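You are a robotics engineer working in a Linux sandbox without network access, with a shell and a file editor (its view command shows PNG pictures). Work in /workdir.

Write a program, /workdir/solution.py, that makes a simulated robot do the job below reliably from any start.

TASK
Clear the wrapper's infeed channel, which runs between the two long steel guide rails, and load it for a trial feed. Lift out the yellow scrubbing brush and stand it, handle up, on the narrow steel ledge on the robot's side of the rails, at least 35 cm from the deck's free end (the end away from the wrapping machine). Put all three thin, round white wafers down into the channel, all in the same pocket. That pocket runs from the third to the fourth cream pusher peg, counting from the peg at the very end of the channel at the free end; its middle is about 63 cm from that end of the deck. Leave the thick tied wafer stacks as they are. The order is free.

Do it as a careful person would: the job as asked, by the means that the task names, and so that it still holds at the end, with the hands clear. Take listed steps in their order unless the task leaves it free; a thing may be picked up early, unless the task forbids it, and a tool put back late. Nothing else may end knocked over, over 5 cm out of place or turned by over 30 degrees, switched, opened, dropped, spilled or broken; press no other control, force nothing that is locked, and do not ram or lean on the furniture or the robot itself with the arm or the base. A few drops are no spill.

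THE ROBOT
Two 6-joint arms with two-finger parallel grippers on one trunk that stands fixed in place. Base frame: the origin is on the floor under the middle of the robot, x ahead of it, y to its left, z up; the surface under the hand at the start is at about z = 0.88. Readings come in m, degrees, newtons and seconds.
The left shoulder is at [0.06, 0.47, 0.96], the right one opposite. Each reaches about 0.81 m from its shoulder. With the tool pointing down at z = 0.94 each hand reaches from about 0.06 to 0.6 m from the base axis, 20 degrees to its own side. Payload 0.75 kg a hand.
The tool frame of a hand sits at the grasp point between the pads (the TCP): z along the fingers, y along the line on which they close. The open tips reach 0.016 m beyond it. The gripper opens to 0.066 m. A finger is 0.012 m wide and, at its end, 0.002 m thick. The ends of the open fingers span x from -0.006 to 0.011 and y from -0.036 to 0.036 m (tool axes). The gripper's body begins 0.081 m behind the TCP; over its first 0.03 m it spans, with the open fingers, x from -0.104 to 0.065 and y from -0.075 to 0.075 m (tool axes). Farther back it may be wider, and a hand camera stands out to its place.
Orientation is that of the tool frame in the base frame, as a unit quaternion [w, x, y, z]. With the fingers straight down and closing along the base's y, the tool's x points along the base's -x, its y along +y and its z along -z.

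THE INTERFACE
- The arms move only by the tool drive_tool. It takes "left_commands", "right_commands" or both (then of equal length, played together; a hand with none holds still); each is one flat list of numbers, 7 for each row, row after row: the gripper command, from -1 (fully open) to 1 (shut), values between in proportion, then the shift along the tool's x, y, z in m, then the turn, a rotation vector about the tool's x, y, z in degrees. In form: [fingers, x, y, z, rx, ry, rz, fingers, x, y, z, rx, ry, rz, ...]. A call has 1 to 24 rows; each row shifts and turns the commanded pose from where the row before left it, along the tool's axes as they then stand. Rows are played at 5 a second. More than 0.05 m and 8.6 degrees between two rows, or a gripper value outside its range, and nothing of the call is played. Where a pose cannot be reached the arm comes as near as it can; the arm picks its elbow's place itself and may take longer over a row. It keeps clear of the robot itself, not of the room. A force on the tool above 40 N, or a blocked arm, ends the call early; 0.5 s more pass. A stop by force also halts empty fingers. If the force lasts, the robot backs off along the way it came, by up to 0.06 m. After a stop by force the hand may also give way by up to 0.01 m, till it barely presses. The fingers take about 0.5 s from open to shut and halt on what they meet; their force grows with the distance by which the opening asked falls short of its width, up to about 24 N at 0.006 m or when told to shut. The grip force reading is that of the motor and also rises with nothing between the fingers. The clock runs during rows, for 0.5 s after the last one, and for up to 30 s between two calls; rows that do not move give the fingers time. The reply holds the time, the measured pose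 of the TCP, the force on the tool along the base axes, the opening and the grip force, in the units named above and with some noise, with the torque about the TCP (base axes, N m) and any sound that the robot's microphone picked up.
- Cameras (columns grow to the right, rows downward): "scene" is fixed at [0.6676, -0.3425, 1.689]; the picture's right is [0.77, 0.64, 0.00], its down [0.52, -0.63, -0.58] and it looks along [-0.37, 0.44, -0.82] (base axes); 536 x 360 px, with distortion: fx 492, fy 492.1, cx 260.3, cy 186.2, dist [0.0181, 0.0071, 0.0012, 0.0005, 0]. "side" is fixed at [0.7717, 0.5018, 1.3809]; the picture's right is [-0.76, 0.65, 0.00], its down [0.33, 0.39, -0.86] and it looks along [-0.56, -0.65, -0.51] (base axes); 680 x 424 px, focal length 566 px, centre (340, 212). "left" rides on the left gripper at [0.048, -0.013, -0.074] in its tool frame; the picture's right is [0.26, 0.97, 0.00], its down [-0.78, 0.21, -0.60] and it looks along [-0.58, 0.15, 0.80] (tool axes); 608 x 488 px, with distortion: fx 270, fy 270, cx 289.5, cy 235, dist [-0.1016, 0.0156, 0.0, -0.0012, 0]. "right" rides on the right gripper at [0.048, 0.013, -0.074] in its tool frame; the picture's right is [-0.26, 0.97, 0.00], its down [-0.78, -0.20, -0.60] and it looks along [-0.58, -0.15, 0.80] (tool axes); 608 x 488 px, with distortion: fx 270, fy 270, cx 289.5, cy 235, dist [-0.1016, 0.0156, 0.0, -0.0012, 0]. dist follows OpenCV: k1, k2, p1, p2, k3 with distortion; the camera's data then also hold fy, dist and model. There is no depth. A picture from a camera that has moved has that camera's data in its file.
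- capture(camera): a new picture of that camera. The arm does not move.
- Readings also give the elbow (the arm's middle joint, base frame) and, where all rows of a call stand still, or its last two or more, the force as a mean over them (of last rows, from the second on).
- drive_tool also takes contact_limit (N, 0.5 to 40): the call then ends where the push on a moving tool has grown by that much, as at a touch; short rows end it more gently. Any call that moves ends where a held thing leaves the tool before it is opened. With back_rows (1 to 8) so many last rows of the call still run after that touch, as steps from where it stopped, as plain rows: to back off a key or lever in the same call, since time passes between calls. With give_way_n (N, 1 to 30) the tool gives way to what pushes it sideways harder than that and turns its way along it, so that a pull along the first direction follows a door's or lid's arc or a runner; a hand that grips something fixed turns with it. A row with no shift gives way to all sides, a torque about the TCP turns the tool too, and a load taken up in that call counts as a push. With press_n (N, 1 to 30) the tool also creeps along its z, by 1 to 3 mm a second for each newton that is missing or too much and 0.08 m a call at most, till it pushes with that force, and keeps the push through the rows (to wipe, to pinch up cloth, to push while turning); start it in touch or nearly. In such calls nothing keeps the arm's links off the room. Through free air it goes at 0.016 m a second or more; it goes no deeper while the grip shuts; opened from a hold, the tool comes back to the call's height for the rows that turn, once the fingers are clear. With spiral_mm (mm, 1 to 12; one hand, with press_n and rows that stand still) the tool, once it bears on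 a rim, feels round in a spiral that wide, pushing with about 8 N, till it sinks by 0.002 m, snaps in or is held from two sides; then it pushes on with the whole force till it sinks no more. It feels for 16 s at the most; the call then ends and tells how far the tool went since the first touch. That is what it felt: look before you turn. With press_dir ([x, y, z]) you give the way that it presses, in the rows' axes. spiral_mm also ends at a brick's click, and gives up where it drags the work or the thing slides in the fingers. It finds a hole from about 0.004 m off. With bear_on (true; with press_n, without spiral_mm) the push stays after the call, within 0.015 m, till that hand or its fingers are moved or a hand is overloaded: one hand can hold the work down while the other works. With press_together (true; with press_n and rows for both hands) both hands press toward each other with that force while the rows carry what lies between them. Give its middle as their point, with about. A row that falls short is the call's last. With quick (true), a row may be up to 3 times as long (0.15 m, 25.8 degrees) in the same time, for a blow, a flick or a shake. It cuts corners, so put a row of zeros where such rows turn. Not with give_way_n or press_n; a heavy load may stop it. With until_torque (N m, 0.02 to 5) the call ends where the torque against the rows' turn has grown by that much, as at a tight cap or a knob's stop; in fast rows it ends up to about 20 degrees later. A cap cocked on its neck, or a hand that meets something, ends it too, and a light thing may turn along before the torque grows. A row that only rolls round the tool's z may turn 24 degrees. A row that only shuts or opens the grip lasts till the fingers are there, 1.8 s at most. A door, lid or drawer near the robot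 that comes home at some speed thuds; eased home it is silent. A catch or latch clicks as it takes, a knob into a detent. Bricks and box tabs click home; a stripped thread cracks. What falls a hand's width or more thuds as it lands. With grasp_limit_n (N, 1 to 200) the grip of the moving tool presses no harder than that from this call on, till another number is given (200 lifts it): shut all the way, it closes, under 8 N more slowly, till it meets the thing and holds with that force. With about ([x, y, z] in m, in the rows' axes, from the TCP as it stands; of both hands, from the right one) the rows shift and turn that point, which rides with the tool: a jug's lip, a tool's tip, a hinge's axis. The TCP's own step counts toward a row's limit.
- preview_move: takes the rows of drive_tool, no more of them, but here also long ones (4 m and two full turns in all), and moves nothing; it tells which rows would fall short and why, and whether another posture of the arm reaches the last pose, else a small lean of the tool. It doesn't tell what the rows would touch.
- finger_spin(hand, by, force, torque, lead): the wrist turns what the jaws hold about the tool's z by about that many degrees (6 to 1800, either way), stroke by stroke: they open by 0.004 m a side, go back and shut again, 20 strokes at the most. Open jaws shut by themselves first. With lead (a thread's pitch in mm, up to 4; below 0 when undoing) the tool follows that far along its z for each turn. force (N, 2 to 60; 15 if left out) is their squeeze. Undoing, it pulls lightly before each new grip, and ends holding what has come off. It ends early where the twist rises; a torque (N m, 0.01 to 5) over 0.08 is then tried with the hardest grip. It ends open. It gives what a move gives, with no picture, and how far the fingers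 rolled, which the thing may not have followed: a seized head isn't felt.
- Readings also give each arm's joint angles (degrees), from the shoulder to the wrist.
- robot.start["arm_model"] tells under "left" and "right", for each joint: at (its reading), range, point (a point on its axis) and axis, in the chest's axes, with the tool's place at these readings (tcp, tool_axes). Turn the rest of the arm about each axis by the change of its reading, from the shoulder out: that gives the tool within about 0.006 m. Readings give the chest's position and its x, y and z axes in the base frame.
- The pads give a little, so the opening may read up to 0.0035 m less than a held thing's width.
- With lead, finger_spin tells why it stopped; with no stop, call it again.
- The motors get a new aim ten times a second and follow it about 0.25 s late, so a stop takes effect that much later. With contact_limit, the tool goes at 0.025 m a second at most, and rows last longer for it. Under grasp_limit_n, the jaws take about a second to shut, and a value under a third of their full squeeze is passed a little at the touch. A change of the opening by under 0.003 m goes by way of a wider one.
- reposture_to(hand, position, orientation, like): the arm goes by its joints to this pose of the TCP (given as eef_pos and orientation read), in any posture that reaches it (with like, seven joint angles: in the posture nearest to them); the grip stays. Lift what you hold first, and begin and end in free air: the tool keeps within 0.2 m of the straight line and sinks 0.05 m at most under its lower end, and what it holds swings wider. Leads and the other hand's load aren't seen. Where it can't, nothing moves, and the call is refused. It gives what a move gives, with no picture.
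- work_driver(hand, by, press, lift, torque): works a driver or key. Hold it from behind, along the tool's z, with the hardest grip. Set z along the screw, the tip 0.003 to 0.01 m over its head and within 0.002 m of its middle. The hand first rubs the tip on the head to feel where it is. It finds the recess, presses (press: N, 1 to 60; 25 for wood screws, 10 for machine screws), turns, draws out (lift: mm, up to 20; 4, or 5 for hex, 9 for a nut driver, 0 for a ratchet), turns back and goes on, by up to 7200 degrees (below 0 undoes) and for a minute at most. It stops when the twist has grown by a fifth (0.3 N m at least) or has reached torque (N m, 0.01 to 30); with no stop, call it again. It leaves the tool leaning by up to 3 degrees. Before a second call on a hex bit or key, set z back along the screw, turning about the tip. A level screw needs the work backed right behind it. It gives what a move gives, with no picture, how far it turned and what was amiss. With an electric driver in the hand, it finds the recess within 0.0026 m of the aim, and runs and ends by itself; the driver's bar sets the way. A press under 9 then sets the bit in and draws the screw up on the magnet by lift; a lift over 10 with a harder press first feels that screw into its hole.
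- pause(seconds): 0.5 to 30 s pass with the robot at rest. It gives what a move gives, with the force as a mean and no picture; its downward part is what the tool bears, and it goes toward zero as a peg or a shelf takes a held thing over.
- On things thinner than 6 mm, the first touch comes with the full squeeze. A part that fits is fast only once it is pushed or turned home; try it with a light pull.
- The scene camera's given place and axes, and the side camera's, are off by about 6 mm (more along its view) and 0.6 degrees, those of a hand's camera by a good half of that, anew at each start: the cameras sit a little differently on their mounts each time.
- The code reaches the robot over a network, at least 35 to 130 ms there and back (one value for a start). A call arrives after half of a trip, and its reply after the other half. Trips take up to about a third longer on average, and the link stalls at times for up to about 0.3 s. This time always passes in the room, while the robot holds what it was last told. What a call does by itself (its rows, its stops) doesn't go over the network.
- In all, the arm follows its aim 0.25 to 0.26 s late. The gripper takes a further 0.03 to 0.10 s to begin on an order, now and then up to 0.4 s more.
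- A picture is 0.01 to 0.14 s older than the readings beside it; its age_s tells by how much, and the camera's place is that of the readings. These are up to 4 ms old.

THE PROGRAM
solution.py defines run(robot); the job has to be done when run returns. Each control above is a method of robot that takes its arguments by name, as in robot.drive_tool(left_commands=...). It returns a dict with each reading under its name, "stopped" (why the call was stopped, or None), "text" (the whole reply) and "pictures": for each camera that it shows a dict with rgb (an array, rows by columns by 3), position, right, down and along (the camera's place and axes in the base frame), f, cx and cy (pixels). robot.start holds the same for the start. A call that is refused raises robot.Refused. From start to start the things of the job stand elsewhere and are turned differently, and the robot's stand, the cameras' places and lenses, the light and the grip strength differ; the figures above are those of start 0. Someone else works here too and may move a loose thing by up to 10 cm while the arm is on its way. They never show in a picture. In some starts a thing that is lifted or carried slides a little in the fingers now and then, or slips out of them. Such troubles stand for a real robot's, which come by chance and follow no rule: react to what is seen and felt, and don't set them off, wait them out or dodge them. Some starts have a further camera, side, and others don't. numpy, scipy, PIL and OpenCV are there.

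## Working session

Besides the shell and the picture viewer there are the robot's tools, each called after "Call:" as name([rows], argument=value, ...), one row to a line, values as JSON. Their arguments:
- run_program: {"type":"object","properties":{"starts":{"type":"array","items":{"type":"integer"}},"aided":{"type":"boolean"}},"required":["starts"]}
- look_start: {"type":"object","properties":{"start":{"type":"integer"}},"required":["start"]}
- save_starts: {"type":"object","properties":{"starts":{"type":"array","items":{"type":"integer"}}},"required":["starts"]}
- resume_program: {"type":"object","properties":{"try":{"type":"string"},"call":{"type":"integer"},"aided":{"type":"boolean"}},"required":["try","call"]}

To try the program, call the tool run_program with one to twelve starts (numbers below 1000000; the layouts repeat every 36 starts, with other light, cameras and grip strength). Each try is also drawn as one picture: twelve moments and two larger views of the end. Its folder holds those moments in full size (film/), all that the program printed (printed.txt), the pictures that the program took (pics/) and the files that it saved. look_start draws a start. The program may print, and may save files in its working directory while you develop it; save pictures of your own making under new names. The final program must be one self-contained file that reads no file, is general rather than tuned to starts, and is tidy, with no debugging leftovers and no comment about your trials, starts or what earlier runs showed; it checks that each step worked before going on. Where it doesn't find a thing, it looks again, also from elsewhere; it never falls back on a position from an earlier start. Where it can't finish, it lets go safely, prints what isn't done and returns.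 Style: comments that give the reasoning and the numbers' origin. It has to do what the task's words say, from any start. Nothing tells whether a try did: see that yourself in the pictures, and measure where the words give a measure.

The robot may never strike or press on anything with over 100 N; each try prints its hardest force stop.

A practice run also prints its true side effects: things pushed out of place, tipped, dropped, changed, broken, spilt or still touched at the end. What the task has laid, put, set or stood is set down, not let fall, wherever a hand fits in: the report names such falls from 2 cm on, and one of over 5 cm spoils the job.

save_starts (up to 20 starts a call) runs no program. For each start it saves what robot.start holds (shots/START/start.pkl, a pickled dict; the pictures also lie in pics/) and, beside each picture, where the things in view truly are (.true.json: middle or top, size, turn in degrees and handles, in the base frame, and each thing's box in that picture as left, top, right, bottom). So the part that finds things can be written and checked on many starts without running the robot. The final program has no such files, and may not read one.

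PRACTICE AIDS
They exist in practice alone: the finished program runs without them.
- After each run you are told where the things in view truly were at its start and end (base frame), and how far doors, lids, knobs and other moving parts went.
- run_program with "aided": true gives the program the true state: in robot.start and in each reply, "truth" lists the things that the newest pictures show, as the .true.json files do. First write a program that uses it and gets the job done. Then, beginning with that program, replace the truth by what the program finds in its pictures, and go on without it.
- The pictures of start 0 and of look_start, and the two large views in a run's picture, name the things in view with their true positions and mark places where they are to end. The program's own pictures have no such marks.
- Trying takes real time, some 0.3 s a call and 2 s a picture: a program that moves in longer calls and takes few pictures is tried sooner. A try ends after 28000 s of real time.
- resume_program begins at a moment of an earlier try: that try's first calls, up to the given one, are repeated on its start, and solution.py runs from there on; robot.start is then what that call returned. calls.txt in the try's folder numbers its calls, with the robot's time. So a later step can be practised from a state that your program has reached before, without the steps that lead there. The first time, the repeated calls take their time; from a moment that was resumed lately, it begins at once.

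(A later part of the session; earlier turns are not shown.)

```bash
cd /workdir; ls; wc -l src/*.py; cat src/p1.py src/p2.py
```

```text
dev
pics
runs
shots
solution.py
src
start0
  221 src/p1.py
  160 src/p2.py
  151 src/p3.py
  232 src/p4.py
   67 src/p5.py
  209 src/p6.py
  442 src/p7.py
 1482 total
"""Clear the wrapper's infeed channel and load one pocket with three wafers.

The wafers (74 mm) are wider than the jaws open (66 mm), so each is slid to
the deck's edge with a fingertip, pinched by the part that overhangs and laid
into the channel at a slant. The joint readings are some degrees off, so the
hand cameras first calibrate both arms against the wafers and the deck's lines.

Units are metres and degrees. Lower-case x, y, z are base axes. X is x less the
channel's centre line, Y is y less the middle of the pocket that is to be loaded.
"""
import itertools

import cv2
import numpy as np
from scipy.ndimage import gaussian_filter1d, map_coordinates, maximum_filter1d
from scipy.optimize import least_squares
from scipy.spatial.transform import Rotation

# The machine's build. The robot stands square to it, so only the centre line
# and the place of the pocket along it have to be found.
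DECK = 0.88             # top of the deck, which is also the channel's floor
RAIL_TOP = 0.925        # top of the rails and of the pegs
EDGE = -0.275           # X of the deck's edge on the robot's side
RAIL_FOOT = -0.11       # X where the ledge meets the near rail
WALL = 0.04             # half the channel's width
FREE_END = -0.628       # Y of the deck's free end (the task's "about 63 cm")
PEG_PITCH = 0.215
PEGS = (np.arange(5) - 2.5) * PEG_PITCH   # Y of the first five; Y = 0 is between 3rd and 4th

# The loose things.
WAFER_R = 0.037
WAFER_T = 0.004
BRUSH_MIDDLE = 0.042    # heights above the bristle tips: its middle,
BRUSH_HANDLE = 0.075    # the axis of its handle
BRUSH_TOP = 0.087       # and its top

# The arms, from robot.start["arm_model"]; its third joint is a dummy and is left out.
SHOULDER = np.array([0.06, 0.47, 0.96])
UPPER_ARM = np.array([0.06, 0.0, 0.30])
FOREARM = 0.30
HAND = 0.1997           # wrist centre to TCP
TIP = 0.016             # TCP to fingertips
OPENING = 0.066
# Inside the joints' ranges, and clear of the straight elbow and the straight
# wrist, where a small step of the tool needs a large one of the joints.
Q_LOW = np.array([-120.0, -95.0, 27.0, -165.0, 15.0, -168.0])
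Q_HIGH = np.array([120.0, 66.0, 152.0, 165.0, 120.0, 168.0])
PARK = np.array([0.0, -20.0, 80.0, 0.0, 100.0, 0.0])    # hand high, before its own shoulder

UP = np.array([0.0, 0.0, 1.0])


class Setback(Exception):
    """A step did not go as meant; the job is to be looked over and taken up again."""


# --------------------------------------------------------------------------
# Geometry
# --------------------------------------------------------------------------

def unit(v):
    v = np.asarray(v, float)
    return v / np.linalg.norm(v)


def turn(axis, degrees):
    """Rotation matrix (or a stack of them) about axis 0, 1 or 2."""
    a = np.radians(degrees)
    i, j = (axis + 1) % 3, (axis + 2) % 3
    R = np.zeros(np.shape(a) + (3, 3))
    R[..., axis, axis] = 1.0
    R[..., i, i] = R[..., j, j] = np.cos(a)
    R[..., j, i] = np.sin(a)
    R[..., i, j] = -R[..., j, i]
    return R


def rotvec(R):
    return Rotation.from_matrix(R).as_rotvec(degrees=True)


def matrix(vector):
    return Rotation.from_rotvec(vector, degrees=True).as_matrix()


def aim(heading, pitch):
    """Unit vector with this heading from the x axis, pitched down from the level."""
    h, p = np.radians([heading, pitch])
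    return np.array([np.cos(h) * np.cos(p), np.sin(h) * np.cos(p), -np.sin(p)])


def frame(z, y):
    """Tool orientation with the fingers along z, closing as nearly along y as may be."""
    z = unit(z)
    y = unit(np.asarray(y, float) - z * (z @ y))
    return np.column_stack([np.cross(y, z), y, z])


def ring(count):
    a = np.arange(count) * 2 * np.pi / count
    return np.column_stack([np.cos(a), np.sin(a)])


def at_height(xy, z):
    xy = np.asarray(xy, float)[..., :2]
    return np.concatenate([xy, np.broadcast_to(z, xy.shape[:-1])[..., None]], axis=-1)


def subdivide(points, step):
    """The polyline, with points added so that none is farther than step from the next."""
    points = np.asarray(points, float)
    out = [points[0]]
        out.extend(np.linspace(a, b, int(np.ceil(np.linalg.norm(b - a) / step)) + 1)[1:])
    return np.array(out)


def links(side, q):
    """Shoulder, elbow, wrist centre and tool axes; side is +1 for left, -1 for right."""
    q = np.moveaxis(np.asarray(q, float), -1, 0)
    upper = turn(2, -side * q[0]) @ turn(1, q[1])
    fore = upper @ turn(1, q[2])
    R = fore @ turn(2, -side * q[3]) @ turn(1, q[4]) @ turn(2, -side * q[5])
    shoulder = SHOULDER * [1, side, 1]
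    elbow = shoulder + upper @ UPPER_ARM
    return shoulder, elbow, elbow + fore[..., 2] * FOREARM, R


def forward(side, q):
    _, _, wrist, R = links(side, q)
    return wrist + R[..., 2] * HAND, R


def inverse(side, p, R):
    """Joints for a tool pose, elbow up and wrist bent the usual way; None beyond reach."""
    w = p - R[:, 2] * HAND - SHOULDER * [1, side, 1]
    upper = np.linalg.norm(UPPER_ARM)
    crank = np.arctan2(UPPER_ARM[0], UPPER_ARM[2])
    cosine = (w @ w - upper ** 2 - FOREARM ** 2) / (2 * upper * FOREARM)
    if abs(cosine) >= 1:
        return None
    bend = np.arccos(cosine)
    lean = (np.arctan2(np.hypot(w[0], w[1]), w[2])
            - np.arctan2(FOREARM * np.sin(bend), upper + FOREARM * np.cos(bend)))
    swing, q1, q2 = np.degrees([np.arctan2(w[1], w[0]), lean - crank, bend + crank])
    M = (turn(2, swing) @ turn(1, q1 + q2)).T @ R
    q3, q4, q5 = np.degrees([np.arctan2(M[1, 2], M[0, 2]), np.arccos(np.clip(M[2, 2], -1, 1)),
                             np.arctan2(M[2, 1], -M[2, 0])])
    return np.array([-side * swing, q1, q2, -side * q3, q4, -side * q5])


def levers(q):
    """How hard the arm's weight turns shoulder and elbow, as level lever arms in m."""
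    q = np.radians(q)
    pitch = q[..., 1] + q[..., 2]
    hand = np.cos(pitch) * np.cos(q[..., 3]) * np.sin(q[..., 4]) + np.sin(pitch) * np.cos(q[..., 4])
    out = np.zeros(q.shape)
    # The hand's mass sits 0.07 m from the wrist; 1.5 adds the upper arm's own weight.
    out[..., 2] = FOREARM * np.sin(pitch) + 0.07 * hand
    out[..., 1] = out[..., 2] + 1.5 * (UPPER_ARM[0] * np.cos(q[..., 1]) + UPPER_ARM[2] * np.sin(q[..., 1]))
    return out


# --------------------------------------------------------------------------
# Clearance between an arm and the room
# --------------------------------------------------------------------------

def box_skin(low, high, step):
    """Points on the surface of a box."""
    axes = [np.linspace(a, b, int(np.ceil((b - a) / step)) + 1) for a, b in zip(low, high)]
    points = np.stack(np.meshgrid(*axes), -1).reshape(-1, 3)
    return points[(np.isclose(points, low) | np.isclose(points, high)).any(axis=1)]


def finger_skin():
    """Points on the finger on the tool's +y side when shut: a wedge that grows toward its root."""
    points = []
    for z in np.linspace(TIP, -0.08, 13):
        thick = np.interp(z, [-0.06, -0.035, -0.025, TIP], [0.042, 0.036, 0.022, 0.002])
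        half = np.interp(z, [-0.06, TIP], [0.02, 0.007])
        points += [[x, y, z] for x in np.linspace(-half, half, 4) for y in (0.0, thick)]
    return np.array(points)


FINGER = finger_skin()
# The finger slide, the housing on one side of it, the camera on the other, and the wrist.
BODY = np.vstack([box_skin([-0.04, -0.075, -0.125], [0.04, 0.075, -0.081], 0.022),
                  box_skin([-0.104, -0.035, -0.15], [-0.04, 0.035, -0.081], 0.025),
                  box_skin([0.03, -0.035, -0.11], [0.066, 0.035, -0.068], 0.025),
                  box_skin([-0.04, -0.04, -0.22], [0.04, 0.04, -0.125], 0.04)])


def hand_skin(width):
    finger = FINGER + [0, width / 2, 0]
    return np.vstack([finger, finger * [1, -1, 1], BODY])


def box_gap(points, boxes):
    """Least distance from the points to boxes given as (low, high); below 0 inside one."""
    d = np.maximum(boxes[:, 0] - points[:, None], points[:, None] - boxes[:, 1])
    return float((np.linalg.norm(np.maximum(d, 0), axis=2) + np.minimum(d.max(axis=2), 0)).min())


def machine_boxes(cx, y0):
    """What stands fixed, and the tied stacks, which must not be touched."""
    boxes = [[[EDGE, FREE_END, 0.80], [0.30, 1.2, DECK]],
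             [[RAIL_FOOT, -0.57, DECK], [-WALL, 1.2, RAIL_TOP]],
             [[WALL, -0.57, DECK], [-RAIL_FOOT, 1.2, RAIL_TOP]],
             [[-0.16, -0.47, DECK], [RAIL_FOOT, -0.41, 0.90]],      # the near rail's bracket
             [[-WALL, 0.33, DECK], [WALL, 1.2, 0.96]],              # stacks in the channel,
             [[-0.26, 0.60, DECK], [RAIL_FOOT, 1.2, 0.96]],         # on the ledge
             [[0.13, -0.50, DECK], [0.30, 1.2, 0.96]],              # and beyond the far rail
             [[EDGE, 0.95, DECK], [0.30, 2.0, 1.5]]]                # the wrapping machine
    boxes += [[[-0.006, y - 0.006, DECK], [0.006, y + 0.006, RAIL_TOP]] for y in PEGS]
    stand = [[[-0.4, -0.62, 0.0], [0.175, 0.62, 0.833]]]            # the robot's own base plate
    return np.vstack([np.array(boxes) + [cx, y0, 0], stand])


# Until the machine is found, everything up to the height of the brush counts as solid.
UNKNOWN_ROOM = np.array([[[0.2, -2.0, 0.0], [2.0, 2.0, DECK + BRUSH_TOP]],
                         [[-0.4, -0.62, 0.0], [0.2, 0.62, 0.833]]])


# --------------------------------------------------------------------------
# One arm
# --------------------------------------------------------------------------

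# Calibration of an arm: offsets of the six joints (degrees), their flex under
# the arm's weight (degrees per m of lever), the camera's turn (degrees) and
# shift (m) on its mount, and the shoulder's shift (m). SPREAD is how far each is
# expected to stray: the task gives 2 to 6 degrees for the tool, mostly in the rolls.
OFFSET, FLEX, CAM_TURN, CAM_SHIFT, BASE = slice(0, 6), slice(6, 8), slice(8, 11), slice(11, 14), slice(14, 17)
SPREAD = np.array([1, 1, 1, 3, 1.5, 3, 1, 1, 0.4, 0.4, 0.4] + [0.0008] * 3 + [0.008, 0.004, 0.003])

# The soft joints rest short of their aim: by the sag (degrees per m of lever),
# and against the way they last moved by friction, which grows with the load.
SAG = np.array([0, -2.0, -1.4, 0, 0, 0])
FRICTION = np.array([0.15, 0.5, 0.0, 0.19, 0.19, 0.22])
LOAD_FRICTION = np.array([0, 1.0, 1.5, 0, 0, 0])


class Arm:
    """Moves one arm along joint paths, in terms of where the tool truly is."""

    def __init__(self, robot, name):
        self.robot, self.name = robot, name
        self.side = 1 if name == "left" else -1
        self.cal = np.zeros(len(SPREAD))
        self.cal_prior = np.zeros(len(SPREAD))
        self.grip = -1.0
        self.white_level = 0.0
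        self.read(robot.start)
        self.resync()
        # The camera's nominal place and axes in the tool frame.
        picture = robot.start["pictures"][name]
        R = Rotation.from_quat(np.roll(robot.start[name + "_orientation"], -1)).as_matrix()
        self.eye = R.T @ (np.asarray(picture["position"]) - robot.start[name + "_eef_pos"])
        self.eye_axes = R.T @ picture_axes(picture)

    def read(self, reply):
        self.q = np.delete(reply[self.name + "_joint angles"], 2)
        self.width = reply[self.name + "_grip_width"]

    def resync(self):
        """After a stop the robot's aim is where the arm stands."""
        self.target = self.q.copy()
        self.sent = self.q + SAG * levers(self.q)
        self.way = np.zeros(6)
        self.bias = np.zeros(6)

    def error(self, q, cal):
        """True joint angles less their readings."""
        return cal[OFFSET] + levers(q) * np.r_[0, cal[FLEX], 0, 0, 0]

    def pose(self, q=None, cal=None):
        """True tool pose at these readings (by default the present ones)."""
        q = self.q if q is None else q
        cal = self.cal if cal is None else cal
        p, R = forward(self.side, q + self.error(q, cal))
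        return p + cal[BASE], R

    def solve(self, p, R):
        """Readings at which the tool truly has this pose, or None."""
        q = inverse(self.side, np.asarray(p) - self.cal[BASE], R)
        if q is None or np.any(q < Q_LOW) or np.any(q > Q_HIGH):
            return None
        return q - self.error(q - self.cal[OFFSET], self.cal)

    def solve_all(self, poses):
        """Joint path through the poses; None if one is out of reach or a joint would wrap round."""
        path = []
        for p, R in poses:
            q = self.solve(p, R)
            if q is None or (path and np.abs(q - path[-1]).max() > 90):
                return None
            path.append(q)
        return path

    def gap(self, q, skin, boxes):
        """Clearance of the hand (skin, in tool axes) and the forearm from the boxes."""
        p, R = self.pose(q)
        _, elbow, wrist, _ = links(self.side, q)
        return min(box_gap(p + skin @ R.T, boxes), box_gap(np.linspace(elbow, wrist, 6), boxes) - 0.045)

    def steps(self, a, b, shift, angle):
        """Joint steps from a (left out) to b that each move the tool by no more than this."""
        for n in itertools.count(1):
            path = np.linspace(a, b, n + 1)
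            p, R = forward(self.side, path)
            turns = rotvec(R[:-1].transpose(0, 2, 1) @ R[1:])
            if (np.linalg.norm(np.diff(p, axis=0), axis=1).max() < shift
                    and np.linalg.norm(turns, axis=1).max() < angle):
                return list(path[1:])

    def follow(self, path, grip=None, rest=1, touching=False):
        """Drive through joint targets, aiming past them by sag and friction.

        The grip changes evenly on the way. In free air what is left of the miss
        is learnt; when touching, the miss is the push and is left alone.
        """
        before = self.q
        grips = np.linspace(self.grip, self.grip if grip is None else grip, len(path) + 1)[1:]
        rows = []
        for q, self.grip in zip(path, grips):
            self.way = np.clip(self.way + (q - self.target) * 10, -1, 1)
            self.target = q
            lever = levers(q)
            goal = q + SAG * lever + self.bias + self.way * (FRICTION + LOAD_FRICTION * np.abs(lever))
            for step in self.steps(self.sent, goal, 0.049, 8.5):    # a row's limits
                (p0, R0), (p1, R1) = forward(self.side, self.sent), forward(self.side, step)
                rows.append([self.grip, *(R0.T @ (p1 - p0)), *rotvec(R0.T @ R1)])
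                self.sent = step
        rows += [[self.grip, 0, 0, 0, 0, 0, 0]] * rest
        for first in range(0, len(rows), 24):
            commands = [float(v) for row in rows[first:first + 24] for v in row]
            reply = self.robot.drive_tool(**{self.name + "_commands": commands})
            self.read(reply)
            if reply["stopped"]:
                self.resync()
                raise Setback(f"the {self.name} arm stopped: {reply['stopped']}")
        if not touching:
            miss = self.target - self.q
            if np.abs(miss).max() > 8:
                self.resync()
                raise Setback(f"the {self.name} arm fell short of its aim")
            self.bias += 0.6 * miss * ((np.abs(self.q - before) > 0.25) & (np.abs(self.way) > 0.99))

    def line(self, p, R=None, step=0.02, **how):
        """Straight move of the tool from its present aim, by step a row."""
        p0, R0 = self.pose(self.target)
        swing = np.zeros(3) if R is None else rotvec(R0.T @ R)
        n = int(max(1, np.ceil(np.linalg.norm(p - p0) / step), np.ceil(np.linalg.norm(swing) / 6)))
        path = self.solve_all([(p0 + (p - p0) * t, R0 @ matrix(swing * t)) for t in np.arange(1, n + 1) / n])
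        if path is None:
            raise Setback(f"the {self.name} arm cannot reach that far")
        self.follow(path, **how)

    def settle(self, tolerance=0.0012):
        """Nudge the joints till the tool is at its aim."""
        for attempt in range(4):
            if np.linalg.norm(self.pose()[0] - self.pose(self.target)[0]) < tolerance:
                return
            miss = self.target - self.q
            self.way = np.where(np.abs(miss) > 0.12, np.sign(miss), self.way)
            if attempt:
                self.bias += 0.4 * miss
            self.follow([self.target])

    def set_grip(self, grip, touching=False, rows=1):
        self.follow([self.target] * rows, grip=grip, rest=3, touching=touching)

    def travel(self, q, boxes, grip=None):
        """Go to q by the joints with an empty hand, arching over whatever is in the way."""
        skin = hand_skin(OPENING)
        wanted = min(0.03, self.gap(self.target, skin, boxes) - 0.004, self.gap(q, skin, boxes) - 0.004)
        for arch in (0, 6, 12, 20, 30, 45):
            path = np.array([self.target] + self.steps(self.target, q, 0.035, 7.5))
            path[:, 1] -= arch * np.sin(np.linspace(0, np.pi, len(path)))
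            if all(self.gap(step, skin, boxes) >= wanted for step in path[1:]):
                return self.follow(path[1:], grip=grip)
        raise Setback(f"the {self.name} arm has no free way")
```

```bash
cd /workdir; cat src/p6.py src/p7.py
```

```text
# --------------------------------------------------------------------------
# What is where
# --------------------------------------------------------------------------

# Calibration views, for the left arm (y is mirrored for the right): the point looked at
# (X, y), the distance, where the camera should be from that point, and the hand's roll.
# They vary height, slant and roll, since that is what tells the joints' offsets apart.
SURVEY = [((-0.21, 0.42), 0.32, (-0.03, 0.00), 0),
          ((0.00, 0.25), 0.30, (-0.08, 0.03), 0),
          ((-0.21, 0.15), 0.31, (0.00, 0.02), 0),
          ((-0.21, -0.08), 0.32, (-0.04, 0.12), -20),
          ((-0.21, 0.00), 0.25, (0.03, 0.12), -90),
          ((-0.21, 0.05), 0.22, (-0.15, 0.00), -90),
          ((-0.20, 0.10), 0.25, (-0.10, -0.02), 180),
          ((-0.20, 0.05), 0.28, (0.05, 0.10), 160)]


class Watch:
    """Keeps track, with the cameras, of the machine, the wafers and the brush."""

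    def __init__(self, robot):
        self.robot = robot
        self.left, self.right = self.arms = [Arm(robot, "left"), Arm(robot, "right")]
        self.active = None          # the arm that is away from its parking place
        self.cx = self.y0 = None
        self.wafers = []            # centres of the wafers that lie flat at deck height
        self.brush = None           # its pose, while it is not in a hand

    def boxes(self, brush=True):
        if self.y0 is None:
            return UNKNOWN_ROOM
        boxes = machine_boxes(self.cx, self.y0)
        if brush and self.brush is not None:
            p, R = self.brush
            parts = [p + part @ R.T for part in (BRUSH_BACK, BRUSH_ARCH)]
            boxes = np.vstack([boxes, [[part.min(axis=0), part.max(axis=0)] for part in parts]])
        return boxes

    def go(self, arm, q, grip=None):
        """Travel with one arm; the other is parked first, so the two never share the room."""
        if self.active is not arm:
            self.park()
        self.active = arm
        arm.travel(q, self.boxes(), grip)

    def park(self):
        if self.active is not None:
            self.active.travel(PARK, self.boxes(), grip=-1)
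            self.active = None

    def snap(self, arm):
        return View(self.robot.capture(camera=arm.name)["pictures"][arm.name], arm)

    def look(self, arm, target, distance=0.28, offset=(0.0, 0.0), roll=None, unlike=(), grip=-1):
        """A picture of the target, or None if this arm cannot show it.

        The camera stands as near to offset from above the target as the arm allows,
        and away from where the views in unlike were taken.
        """
        def cost(option):
            q, eye, R = option
            c = np.linalg.norm((eye - target)[:2] - offset) / 0.05 + np.abs(q - arm.q).max() / 60
            if roll is not None:
                c += np.linalg.norm(R[:, 1] - aim(90 + roll * arm.side, 0)) / 0.2
            return c + sum(max(0.0, 0.12 - np.linalg.norm(eye - view.eye)) / 0.015 for view in unlike)

        target, skin, boxes = np.asarray(target, float), hand_skin(OPENING), self.boxes()
        for q, _, _ in sorted(viewpoints(arm, target, distance, (6, 18, 30, 42)), key=cost):
            if arm.gap(q, skin, boxes) > 0.035:
                self.go(arm, q, grip)
                return self.snap(arm)
        return None

    def look_with_either(self, target, **how):
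        """The same with the arm that is at work, or else the nearer one."""
        nearer = self.arms if target[1] > 0 else self.arms[::-1]
        at_work = [self.active] if self.active and target[1] * self.active.side > -0.08 else []
        for arm in at_work + nearer:
            view = self.look(arm, target, **how)
            if view is not None:
                return view
        raise Setback("neither camera can be brought to see there")

    def survey(self):
        """Calibrate both arms, and find the machine, the pocket and the wafers."""
        for arm in self.arms:
            arm.travel(PARK, UNKNOWN_ROOM, grip=-1)
        self.active = None
        rough, views = self.rough_centre_line()
        for arm in self.arms:
            for (X, y), distance, (dx, dy), roll in SURVEY:
                views.append(self.look(arm, [rough + X, y * arm.side, DECK], distance, (dx, dy * arm.side), roll))
        views = [view for view in views if view is not None]
        for arm in self.arms:
            shifts = [fit_mount(view) for view in views if view.arm is arm]
            arm.cal_prior[CAM_SHIFT] = arm.cal[CAM_SHIFT] = np.median(shifts, axis=0)
        for view in views:
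            view.refresh()
        # Wafers alone make the views agree well enough for the lines to be found.
        for gate in (0.05, 0.02):
            self.calibrate(views, rough, gate, None)
        cx = self.calibrate(views, find_centre_line(views, rough), 0.01, 0.012)

        # The pocket is believed only once the supposed free end has been looked at squarely.
        y0, _ = find_pocket(views, cx)
        for attempt in range(5):
            view = self.look(self.right, [cx - 0.21, y0 + FREE_END, DECK], 0.3, (0.0, 0.06), 0,
                             unlike=views[len(views) - attempt:])
            views += [view] if view is not None else []
            cx = self.calibrate(views, cx, 0.006, 0.004)
            supposed, (y0, sure) = y0, find_pocket(views, cx)
            if sure and abs(y0 - supposed) < 0.05:
                break
            view = self.look(self.right, [cx, y0 + PEGS[1], RAIL_TOP], 0.25, unlike=views[-4:])
            views += [view] if view is not None else []
        else:
            raise Setback("the pegs and the deck's free end were not made out")
        self.cx, self.y0 = cx, y0
        for view in views:
            self.note_wafers(view)

    def rough_centre_line(self):
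        """A first idea of cx from the brush, which lies in the channel; and the hand views it took."""
        patch, views = yellow_patch(View(self.robot.capture(camera="scene")["pictures"]["scene"])), []
        # 0.55 m ahead is as far as a hand camera can be brought over the bench.
        for arm, y in ((self.left, 0.15), (self.right, -0.15), (self.right, -0.45), (self.left, 0.45)):
            if patch is None:
                views.append(self.look(arm, [0.55, y, DECK], 0.36, (-0.15, 0.0), 0))
                patch = yellow_patch(views[-1]) if views[-1] is not None else None
        if patch is None:
            raise Setback("the brush and its channel were not found")
        return float(np.median(patch[:, 0])), views

    def calibrate(self, views, cx, wafer_gate, line_gate):
        sightings = [(view, unit(view.directions(at_height(centre, RIM))))
                     for view in views for centre in find_discs(view, cx + np.array([-0.35, -0.05]))]
        marks = [(view, unit(view.directions(point)), X, DECK)
                 for view in views for X in (EDGE, RAIL_FOOT) if line_gate
                 for point in find_line(view, cx, X, line_gate)]
        groups, _ = group(sightings, wafer_gate)
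        if not marks and all(len(members) < 2 for members in groups):
            return cx
        cx, miss = adjust(self.arms, views, groups, marks, cx)
        if line_gate and (len(marks) < 30 or miss > 0.002):
            raise Setback("the pictures of the deck do not agree")
        return cx

    def note_wafers(self, view):
        """Bring the list of wafers on the ledge up to date; returns those seen in this view."""
        seen = find_discs(view, self.cx + np.array([EDGE - 0.02, RAIL_FOOT]))
        seen = [centre for centre in seen if FREE_END < centre[1] - self.y0 < 0.6]
        kept = []
        for centre in self.wafers:
            # A wafer is struck off when it shows a little way off, or when its place is plainly bare.
            face = view.look_up(view.white, at_height(centre + ring(12) * 0.02, RIM))
            bare = np.mean(face < WHITE - 0.1) > 0.4 and view.steepness(at_height(centre, RIM)) > 0.6
            if not bare and all(np.linalg.norm(centre - other) > 0.05 for other in seen):
                kept.append(centre)
        self.wafers = kept + seen
        return seen

    def find_wafer(self, arm, near, view=None):
        """Where the wafer supposed to be near this point is now, and the view that shows it."""
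        tried = []
        for _ in range(4):
            if view is None:
                view = self.look(arm, at_height(near, RIM), 0.2, unlike=tried, grip=arm.grip)
            if view is None:
                break
            seen = [centre for centre in self.note_wafers(view) if np.linalg.norm(centre - near) < 0.04]
            if seen:
                return seen[0], view
            if not any(np.linalg.norm(centre - near) < 0.04 for centre in self.wafers):
                break
            tried, view = tried + [view], None      # in a lamp's glare: look from elsewhere
        self.wafers = [centre for centre in self.wafers if np.linalg.norm(centre - near) > 0.04]
        raise Setback("a wafer is not where it was")

    def search_ledge(self, wanted):
        """Look along the ledge, each time from another side, till this many wafers are known."""
        for offset in ((0.0, 0.03), (-0.09, -0.08), (0.06, 0.1)):
            for y in sorted((-0.55, -0.33, -0.11, 0.11, 0.33, 0.55), key=abs):
                if len(self.wafers) >= wanted:
                    return
                if FREE_END < y - self.y0 < 0.6:
                    self.note_wafers(self.look_with_either([self.cx - 0.21, y, DECK], distance=0.3, offset=offset, roll=0))

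    def find_brush(self):
        """Find the brush from two sides, starting where it was last."""
        places = [] if self.brush is None else [self.brush[0][:2]]
        places += [[self.cx + X, self.y0 + Y] for Y in (0.0, -0.25, 0.25, 0.45, -0.5) for X in (0.0, -0.19)]
        for place in places:
            patch = yellow_patch(self.look_with_either(at_height(place, RAIL_TOP), distance=0.3, roll=0))
            if patch is None:
                continue
            views = []
            for _ in range(3):
                views.append(self.look_with_either(patch.mean(axis=0), distance=0.26, unlike=views))
                p, R, quality = fit_brush(views)
                if len(views) > 1 and quality > 0.7:
                    self.brush = p, R
                    return
            p, R, quality = fit_brush(views, any_pose=True)
            if quality > 0.6:
                self.brush = p, R
                return
        raise Setback("the brush was not found")


# --------------------------------------------------------------------------
# The job
# --------------------------------------------------------------------------

BRUSH_X = -0.168        # where the brush is stood: its back is 26 mm from the rail
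BRUSH_MIN_Y = FREE_END + 0.35 + 0.082 + 0.02      # all of it over 35 cm from the free end, 2 cm to spare
OUTER_LANE = -0.25      # a wafer here rests well on the deck and passes the standing brush
INSET = 0.009           # a wafer ready to be pinched has its centre this far inside the edge
TIP_GAP = 0.008         # the lower fingertip rises this far outside the edge, whose lip it could catch on
PINCH_PITCH = 16        # as level as the finger slide can be brought over the robot's base plate
HELD = np.array([0.0, 0.0, TIP + INSET + TIP_GAP])      # a pinched wafer's centre, in tool axes
HELD_WAFER = HELD + np.insert(ring(24) * WAFER_R, 1, 0.0, axis=1)
PRESS = 0.007           # aiming this far into a wafer presses with 5 to 10 N, as the arm gives about 1 mm a newton


def grip_for(width):
    return 1 - 2 * width / OPENING


def wafer_hold(arm, heading, pitch):
    """Tool axes that hold a wafer with one finger over it and one under; the arms mirror each other."""
    return frame(aim(heading * arm.side, pitch), UP * arm.side)


class Job(Watch):
    """The steps of the job. Each checks its own result and raises Setback if it is not as meant."""

    def __init__(self, robot):
        super().__init__(robot)
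        self.loaded = 0
        self.loader = self.lay_pose = None

    def plan(self, arm, poses, skin, boxes, margin):
        """Joint path through the poses if all are within reach and clear by margin, else None."""
        path = arm.solve_all(poses)
        if path is not None and all(arm.gap(q, skin, boxes) >= margin for q in path):
            return path
        return None

    # ---- the brush ----

    def brush_stands(self):
        if self.brush is None:
            return False
        p, R = self.brush
        return (R[2, 2] > 0.95 and abs(p[2] - DECK) < 0.015 and p[1] - self.y0 > BRUSH_MIN_Y - 0.015
                and EDGE + 0.04 < p[0] - self.cx < RAIL_FOOT - 0.03)

    def in_brush_way(self, y):
        """The wafers that lie where the brush would stand at y."""
        return [w for w in self.wafers if abs(w[1] - y) < 0.082 + WAFER_R + 0.015
                and w[0] - self.cx > OUTER_LANE + 0.007]

    def brush_spots(self):
        """Places along the ledge, best first: free of wafers, and away from the pocket and the loading."""
        def cost(y):
            busy = np.clip(y, min(self.y0, 0) - 0.03, max(self.y0, 0) + 0.03)
            behind = sum((w[1] - y) * (y - busy) > 0 for w in self.wafers)
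            return len(self.in_brush_way(y)) + 0.3 * behind + 8 * max(0.0, 0.25 - abs(y - busy)) + abs(y - self.y0)
        return sorted(self.y0 + np.arange(BRUSH_MIN_Y, 0.46, 0.02), key=cost)

    def brush_route(self, y):
        """Poses of the brush from where it is to its place: over the rail, then low along the ledge."""
        p, R = self.brush
        heading = np.degrees(np.arctan2(R[1, 0], R[0, 0]))
        upright = turn(2, np.copysign(90, heading))
        high = max(RAIL_TOP + 0.017, p[2] + 0.02)
        x = self.cx + BRUSH_X
        if p[0] - self.cx < RAIL_FOOT and R[2, 2] > 0.95:
            high = p[2] + 0.022
        lift = [(point, R) for point in subdivide([p, at_height(p, high)], 0.012)[1:]]
        swing = rotvec(upright @ R.T)
        across = np.linspace(0, 1, int(max(abs(x - p[0]) / 0.018, np.linalg.norm(swing) / 5)) + 2)[1:]
        lift += [(np.array([p[0] + (x - p[0]) * t, p[1], high]), matrix(swing * t) @ R) for t in across]
        low = DECK + 0.022
        rest = subdivide([[x, p[1], high], [x, p[1] + (y - p[1]) * 0.15, low], [x, y, low], [x, y, DECK + 0.008]], 0.018)
        return lift + [(point, upright) for point in rest[1:]]

    def plan_brush(self, arm, y):
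        """A grip on the handle with which this arm can take the brush to y: (grip pose, hover joints, path)."""
        p, R = self.brush
        route, boxes = self.brush_route(y), self.boxes(brush=False)
        handle = p + R[:, 2] * BRUSH_HANDLE
        along = R[:, 0] * np.sign(R[1, 0])
        across = unit(np.cross(along, UP))
        # The jaws close across the handle; the tool may lean along it and a little across it.
        leans = itertools.product((0, 15, -15, 30, -30, 42, -42, 52, -52), (0, 12, 24, 34), (1, -1))
< truncated lines 299-371 >
...g the route with the shut fingertips, and the joints to look from."""
        skin, boxes, options = hand_skin(0.0), self.boxes(), []
        for pitch, heading, roll in itertools.product((82, 70, 60, 52), range(-90, 91, 22), (0, 40, -40, 80, -80)):
            R = frame(aim(heading, pitch), aim(heading + 90, 0)) @ turn(2, roll)
            q = arm.solve(self.slide_hover(route[0], R), R)
            if q is not None and q[2] > Q_LOW[2] + 4 and q[4] > 30:
                options.append((np.abs(q - arm.q).max() + 1.5 * (90 - pitch) + 0.3 * abs(q[3]), len(options), R))
        for _, _, R in sorted(options):
            # The fingertips are checked as if 12 mm higher, since they are meant to touch.
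            poses = [(self.slide_hover(route[0], R), R)]
            poses += [(self.slide_pose(point, R, 0.012), R) for point in subdivide(route, 0.03)]
            poses += [(self.slide_hover(route[-1], R), R)]
            path = self.plan(arm, poses, skin, boxes, 0.011)
            if path is not None and min(q[2] for q in path) > Q_LOW[2] + 4:
                return R, path[0]
        return None

    @staticmethod
    def slide_pose(centre, R, height):
        """TCP with the lowest corner of the shut fingertips this high over the wafer.

        They touch it 6 mm from its centre away from the edge, so that it cannot be tipped over the edge.
        """
        corners = np.array([[x, y, TIP] for x in (-0.006, 0.011) for y in (-0.002, 0.002)]) @ R.T
        lowest = corners[:, 2].min()
        weights = np.exp((lowest - corners[:, 2]) / 0.002)
        return at_height(centre + [0.006, 0] - weights @ corners[:, :2] / weights.sum(),
                         DECK + WAFER_T + height - lowest)

    def slide_hover(self, centre, R):
        """TCP above a wafer, drawn aside so that the camera sees all of it past the fingers."""
        return at_height(centre, DECK) - R[:, 2] * 0.045 + UP * 0.04 - R[:, 0] * 0.03

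    def slide_to(self, wafer, goals, arms=None):
        """Slide a wafer to the first goal that it has a free way to; returns its new centre and a view of it."""
        arms = arms or (self.arms if wafer[1] > 0 else self.arms[::-1])
        for goal in np.array(goals):
            lanes = [wafer[0], self.cx + OUTER_LANE, self.cx - 0.2, self.cx - 0.155]
            routes = [[wafer, goal]] + [[wafer, np.array([x, wafer[1]]), np.array([x, goal[1]]), goal] for x in lanes]
            for route, arm in itertools.product(filter(self.route_is_free, routes), arms):
                plan = self.plan_slide(arm, route)
                if plan is not None:
                    return self.slide(arm, route, *plan)
        return None

    def slide(self, arm, route, R, hover):
        self.go(arm, hover, grip=1)
        arm.set_grip(1)
        view = self.snap(arm)
        start, seen_in = self.find_wafer(arm, route[0], view)
        if np.linalg.norm(start - route[0]) > 0.012:
            raise Setback("a wafer has been moved")
        if seen_in is not view:
            self.go(arm, hover, grip=1)
        route = [start] + route[1:]
        arm.line(self.slide_pose(start, R, 0.012), R, step=0.015)
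        arm.settle()
        origin = arm.pose()[0] - self.slide_pose(start, R, 0.012)
        self.wafers = [w for w in self.wafers if np.linalg.norm(w - start) > 0.04] + [route[-1]]
        arm.line(self.slide_pose(start, R, -PRESS), step=0.005, touching=True)
        path = arm.solve_all([(self.slide_pose(point, R, -PRESS), R) for point in subdivide(route, 0.009)[1:]])
        if path is None:
            raise Setback("a wafer cannot be slid that far")
        arm.follow(path, touching=True)
        # The soft arm trails by some millimetres; the wafer is where the fingertips are, so that is made up.
        for _ in range(2):
            short = at_height(self.slide_pose(route[-1], R, 0) + origin - arm.pose()[0], 0.0)
            if np.linalg.norm(short) > 0.0012:
                arm.line(arm.pose(arm.target)[0] + 0.8 * short, step=0.003, touching=True)
        # Slacken the sideways pull before lifting, or it would flick the wafer on.
        arm.line(at_height(arm.pose()[0], arm.pose(arm.target)[0][2]), touching=True)
        arm.line(arm.pose()[0] + UP * 0.014, step=0.004, touching=True)
        arm.line(self.slide_hover(route[-1], R))
        return self.find_wafer(arm, route[-1], self.snap(arm))

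    def inset(self, centre, view):
        """How far inside the deck's edge a wafer's centre lies, by the edge beside it where that shows."""
        edge = find_line(view, self.cx, EDGE, 0.006, centre[1] + np.array([-0.09, -0.06, 0.06, 0.09]))
        return centre[0] - (np.median(edge[:, 0]) if len(edge) > 1 else self.cx + EDGE)

    # ---- loading wafers ----

    def lay_poses(self, arm, heading, pitch, ahead):
        """Tool axes, and the TCP over the pocket, down in it, and drawn out from under the wafer."""
        R = wafer_hold(arm, heading, pitch)
        sine = np.sin(np.radians(pitch))
        # The wafer's leading rim just meets the floor, or the wafers that are there.
        centre = [self.cx, self.y0 - ahead * arm.side, DECK + WAFER_T * self.loaded + 0.002 + WAFER_R * sine]
        down = centre - R @ HELD
        slope = aim(-90 * arm.side, pitch + 8)
        over = down + slope * (RAIL_TOP + 0.012 - DECK - WAFER_T * self.loaded) / slope[2]
        return R, over, down, down - aim(heading * arm.side, 28) * 0.028

    def choose_loader(self):
        """The arm, and its posture, that lays a wafer flattest and most nearly along the channel.

        Along the channel the lower finger can open down between the rails, so the wafer is
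        lowered on it nearly to the floor. The wafer is laid ahead of the pocket's middle to
        keep that finger off the peg behind.
        """
        boxes = self.boxes(brush=False)
        for heading, pitch in itertools.product((-80, -70, -60, -50, -40), (48, 52, 56, 60)):
            for arm in self.arms if self.y0 > 0 else self.arms[::-1]:
                R, over, down, out = self.lay_poses(arm, heading, pitch, 0.04)
                path = self.plan(arm, [(p, R) for p in (over, down, out, out + UP * 0.06)],
                                 hand_skin(OPENING), boxes, 0.006)
                if path is not None and min(q[2] for q in path) > Q_LOW[2] + 3 and min(q[4] for q in path) > 25:
                    self.loader, self.lay_pose = arm, (heading, pitch, 0.04)
                    return
        raise Setback("the pocket is out of reach")

    def pinch_poses(self, centre, inset, heading):
        """Tool axes, and the TCP at each stage of pinching a wafer at the edge."""
        arm = self.loader
        R = wafer_hold(arm, heading, PINCH_PITCH)
        forward_, upward = aim(heading * arm.side, 0), R[:, 1] * arm.side
        # A turned fingertip reaches nearer to the edge with its corner.
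        reach = (inset + TIP_GAP + 0.008 * abs(forward_[1])) / forward_[0]
        tip = at_height(centre, DECK) - forward_ * reach

        def tcp(lower_tip, width):
            return lower_tip - R[:, 2] * TIP + upward * width / 2

        under = tcp(tip - UP * 0.012, OPENING)
        back = under - forward_ * 0.035
        raised = tcp(tip + UP * 0.002, OPENING)
        # Shut, the wafer slopes with the fingers and its far rim is still on the deck.
        shut = tcp(tip + UP * ((WAFER_R + reach) * np.sin(np.radians(PINCH_PITCH)) + 0.001), 0.0)
        return R, back + UP * 0.085, back, under, raised, shut

    def plan_carry(self, start, heading):
        """Joint path from the pinch to over the pocket: low along the ledge, crossing the rail only there."""
        arm, boxes = self.loader, self.boxes()
        lay_heading, lay_pitch, _ = self.lay_pose
        R, over, _, _ = self.lay_poses(arm, *self.lay_pose)
        end = over + R @ HELD
        first = start + wafer_hold(arm, heading, PINCH_PITCH) @ HELD
        high = end[2] - WAFER_R * np.sin(np.radians(lay_pitch))
        skin = np.vstack([hand_skin(WAFER_T), HELD_WAFER])
        top = DECK + BRUSH_TOP + 0.02
        for level, lane, share in itertools.product((DECK + 0.022, high, top), (-0.19, -0.245), (1.0, 0.6, 0.2)):
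            # Each key is x, y and lowest z of the wafer, the tool's heading and its pitch.
            middle = heading + (lay_heading - heading) * share
            keys = [[*first[:2], DECK + 0.001, heading, PINCH_PITCH],
                    [first[0] + 0.01, first[1], DECK + 0.02, heading, 26],
                    [self.cx + lane, first[1], level, heading, lay_pitch],
                    [self.cx + lane, end[1], level, middle, lay_pitch],
                    [self.cx + min(lane + 0.02, -0.17), end[1], max(level, high), middle, lay_pitch],
                    [end[0], end[1], max(level, high), lay_heading, lay_pitch],
                    [end[0], end[1], high, lay_heading, lay_pitch]]
            scale = np.array([1, 1, 1, 0.004, 0.004])      # 4 degrees count as one step of 16 mm
            steps = subdivide(np.array(keys) * scale, 0.016)[1:] / scale
            # Where the tool swings past the line of the forearm, it has to dip to keep the wrist bent.
            swing = np.sin(np.pi * np.clip((steps[:, 3] - heading) / (lay_heading - heading), 0, 1))
            for dip in (0, 12, 24):
                poses = []
                for (x, y, z, h, pitch), bend in zip(steps, swing):
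                    R = wafer_hold(arm, h, pitch + dip * bend)
                    poses.append((np.array([x, y, z - WAFER_R * R[2, 2]]) - R @ HELD, R))
                path = arm.solve_all(poses)
                if (path is not None and min(q[4] for q in path) > 22
                        and all(arm.gap(q, skin, boxes) > 0.008 for q in path[2:])):
                    return path
        return None

    def plan_pinch(self, centre, inset):
        """The heading in which the loader can pinch a wafer here and take it to the pocket, or None."""
        for heading in (0, -12, 12, -24):
            R, *stages = self.pinch_poses(centre, inset, heading)
            # The fingers are meant to come close here; the rest of the hand is checked.
            path = self.plan(self.loader, [(p, R) for p in stages], BODY, self.boxes(), 0.006)
            if (path is not None and Q_LOW[2] + 5 < min(q[2] for q in path) and max(q[2] for q in path) < Q_HIGH[2] - 4
                    and self.plan_carry(stages[-1], heading) is not None):
                return heading
        return None

    def bring_to_edge(self):
        """Slide the handiest wafer to the edge, within the loader's reach; returns its centre and inset."""
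        arm = self.loader
        edge = self.cx + EDGE
        ys = [y for y in np.arange(-0.24, 0.25, 0.02)
              if all(self.plan_pinch(np.array([edge + INSET, y + dy]), INSET) == 0 for dy in (-0.012, 0.012))]
        if not ys:
            raise Setback("no place on the edge is within reach")
        arms = [arm] + [other for other in self.arms if other is not arm]
        for wafer in sorted(self.wafers, key=lambda w: min(abs(w[1] - y) for y in ys) + 0.3 * w[0]):
            # First only to where it is still safe on the deck; the last bit is measured.
            goals = [(edge + INSET + 0.012, y) for y in sorted(ys, key=lambda y: abs(y - wafer[1]))]
            near = np.linalg.norm(wafer - goals[0]) < 0.02
            result = self.find_wafer(arm, wafer) if near else self.slide_to(wafer, goals, arms)
            if result is not None:
                break
        else:
            raise Setback("no wafer has a free way to the edge")
        centre, view = result
        if view.arm is not arm:
            centre, view = self.find_wafer(arm, centre)
        for _ in range(5):
            inset = self.inset(centre, view)
            if INSET - 0.005 < inset < INSET + 0.0025:
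                return centre, inset
            result = self.slide_to(centre, [(centre[0] - inset + INSET, np.clip(centre[1], ys[0], ys[-1]))], [arm])
            if result is None:
                break
            centre, view = result
        raise Setback("a wafer could not be brought to the edge")

    def pinch(self, centre, inset):
        """Take the wafer by its overhang; returns the path to over the pocket."""
        arm = self.loader
        heading = self.plan_pinch(centre, inset)
        if heading is None:
            raise Setback("the wafer cannot be pinched where it lies")
        R, above, back, under, raised, shut = self.pinch_poses(centre, inset, heading)
        self.go(arm, arm.solve(above, R), grip=-1)
        arm.line(back)
        arm.settle()
        arm.line(under, step=0.008)
        arm.settle()
        # Rise to the wafer with open jaws first: caught under the deck's lip, the hand will not follow.
        arm.line(raised, step=0.004, touching=True)
        if arm.pose()[0][2] < raised[2] - 0.006:
            arm.line(back, step=0.008, touching=True)
            raise Setback("the lower finger met the deck's edge")
        arm.line(shut, step=0.004, grip=1, rest=3, touching=True)
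        self.wafers = [w for w in self.wafers if np.linalg.norm(w - centre) > 0.04]
        if not 0.0012 < arm.width < 0.008:
            raise Setback("the jaws did not close on the wafer")
        return self.plan_carry(shut, heading)

    def load_wafer(self):
        """Bring one wafer from the ledge into the pocket."""
        if not self.wafers:
            self.search_ledge(3 - self.loaded)
        if not self.wafers:
            raise Setback("no further wafer was found")
        if self.loader is None:
            self.choose_loader()
        arm = self.loader
        arm.follow(self.pinch(*self.bring_to_edge()))
        arm.settle()
        if arm.width < 0.0012:
            raise Setback("the wafer slipped out on the way")
        R, _, down, out = self.lay_poses(arm, *self.lay_pose)
        arm.line(down, step=0.006, touching=True)
        # Opened slowly, the jaws let the wafer sink on the lower finger, which then slides out from under it.
        arm.set_grip(-1, touching=True, rows=10)
        arm.line(out, step=0.003, touching=True)
        arm.line(out + UP * 0.06, step=0.012)
        self.loaded += 1

    def recover(self):
        """Get the working hand up and free, setting down what it may hold."""
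        arm = self.active
        if arm is None:
            return
        arm.set_grip(-1, touching=True, rows=6)
        arm.line(arm.pose()[0] + UP * 0.06, step=0.012)

    def work(self):
        while True:
            if self.y0 is None:
                self.survey()
            elif not self.brush_stands():
                self.move_brush()
            elif self.loaded < 3:
                self.load_wafer()
            else:
                self.park()
                return


def run(robot):
    job = Job(robot)
    for _ in range(4):
        try:
            job.work()
            return
        except Setback as setback:
            print("Setback:", setback)
            job.recover()
```

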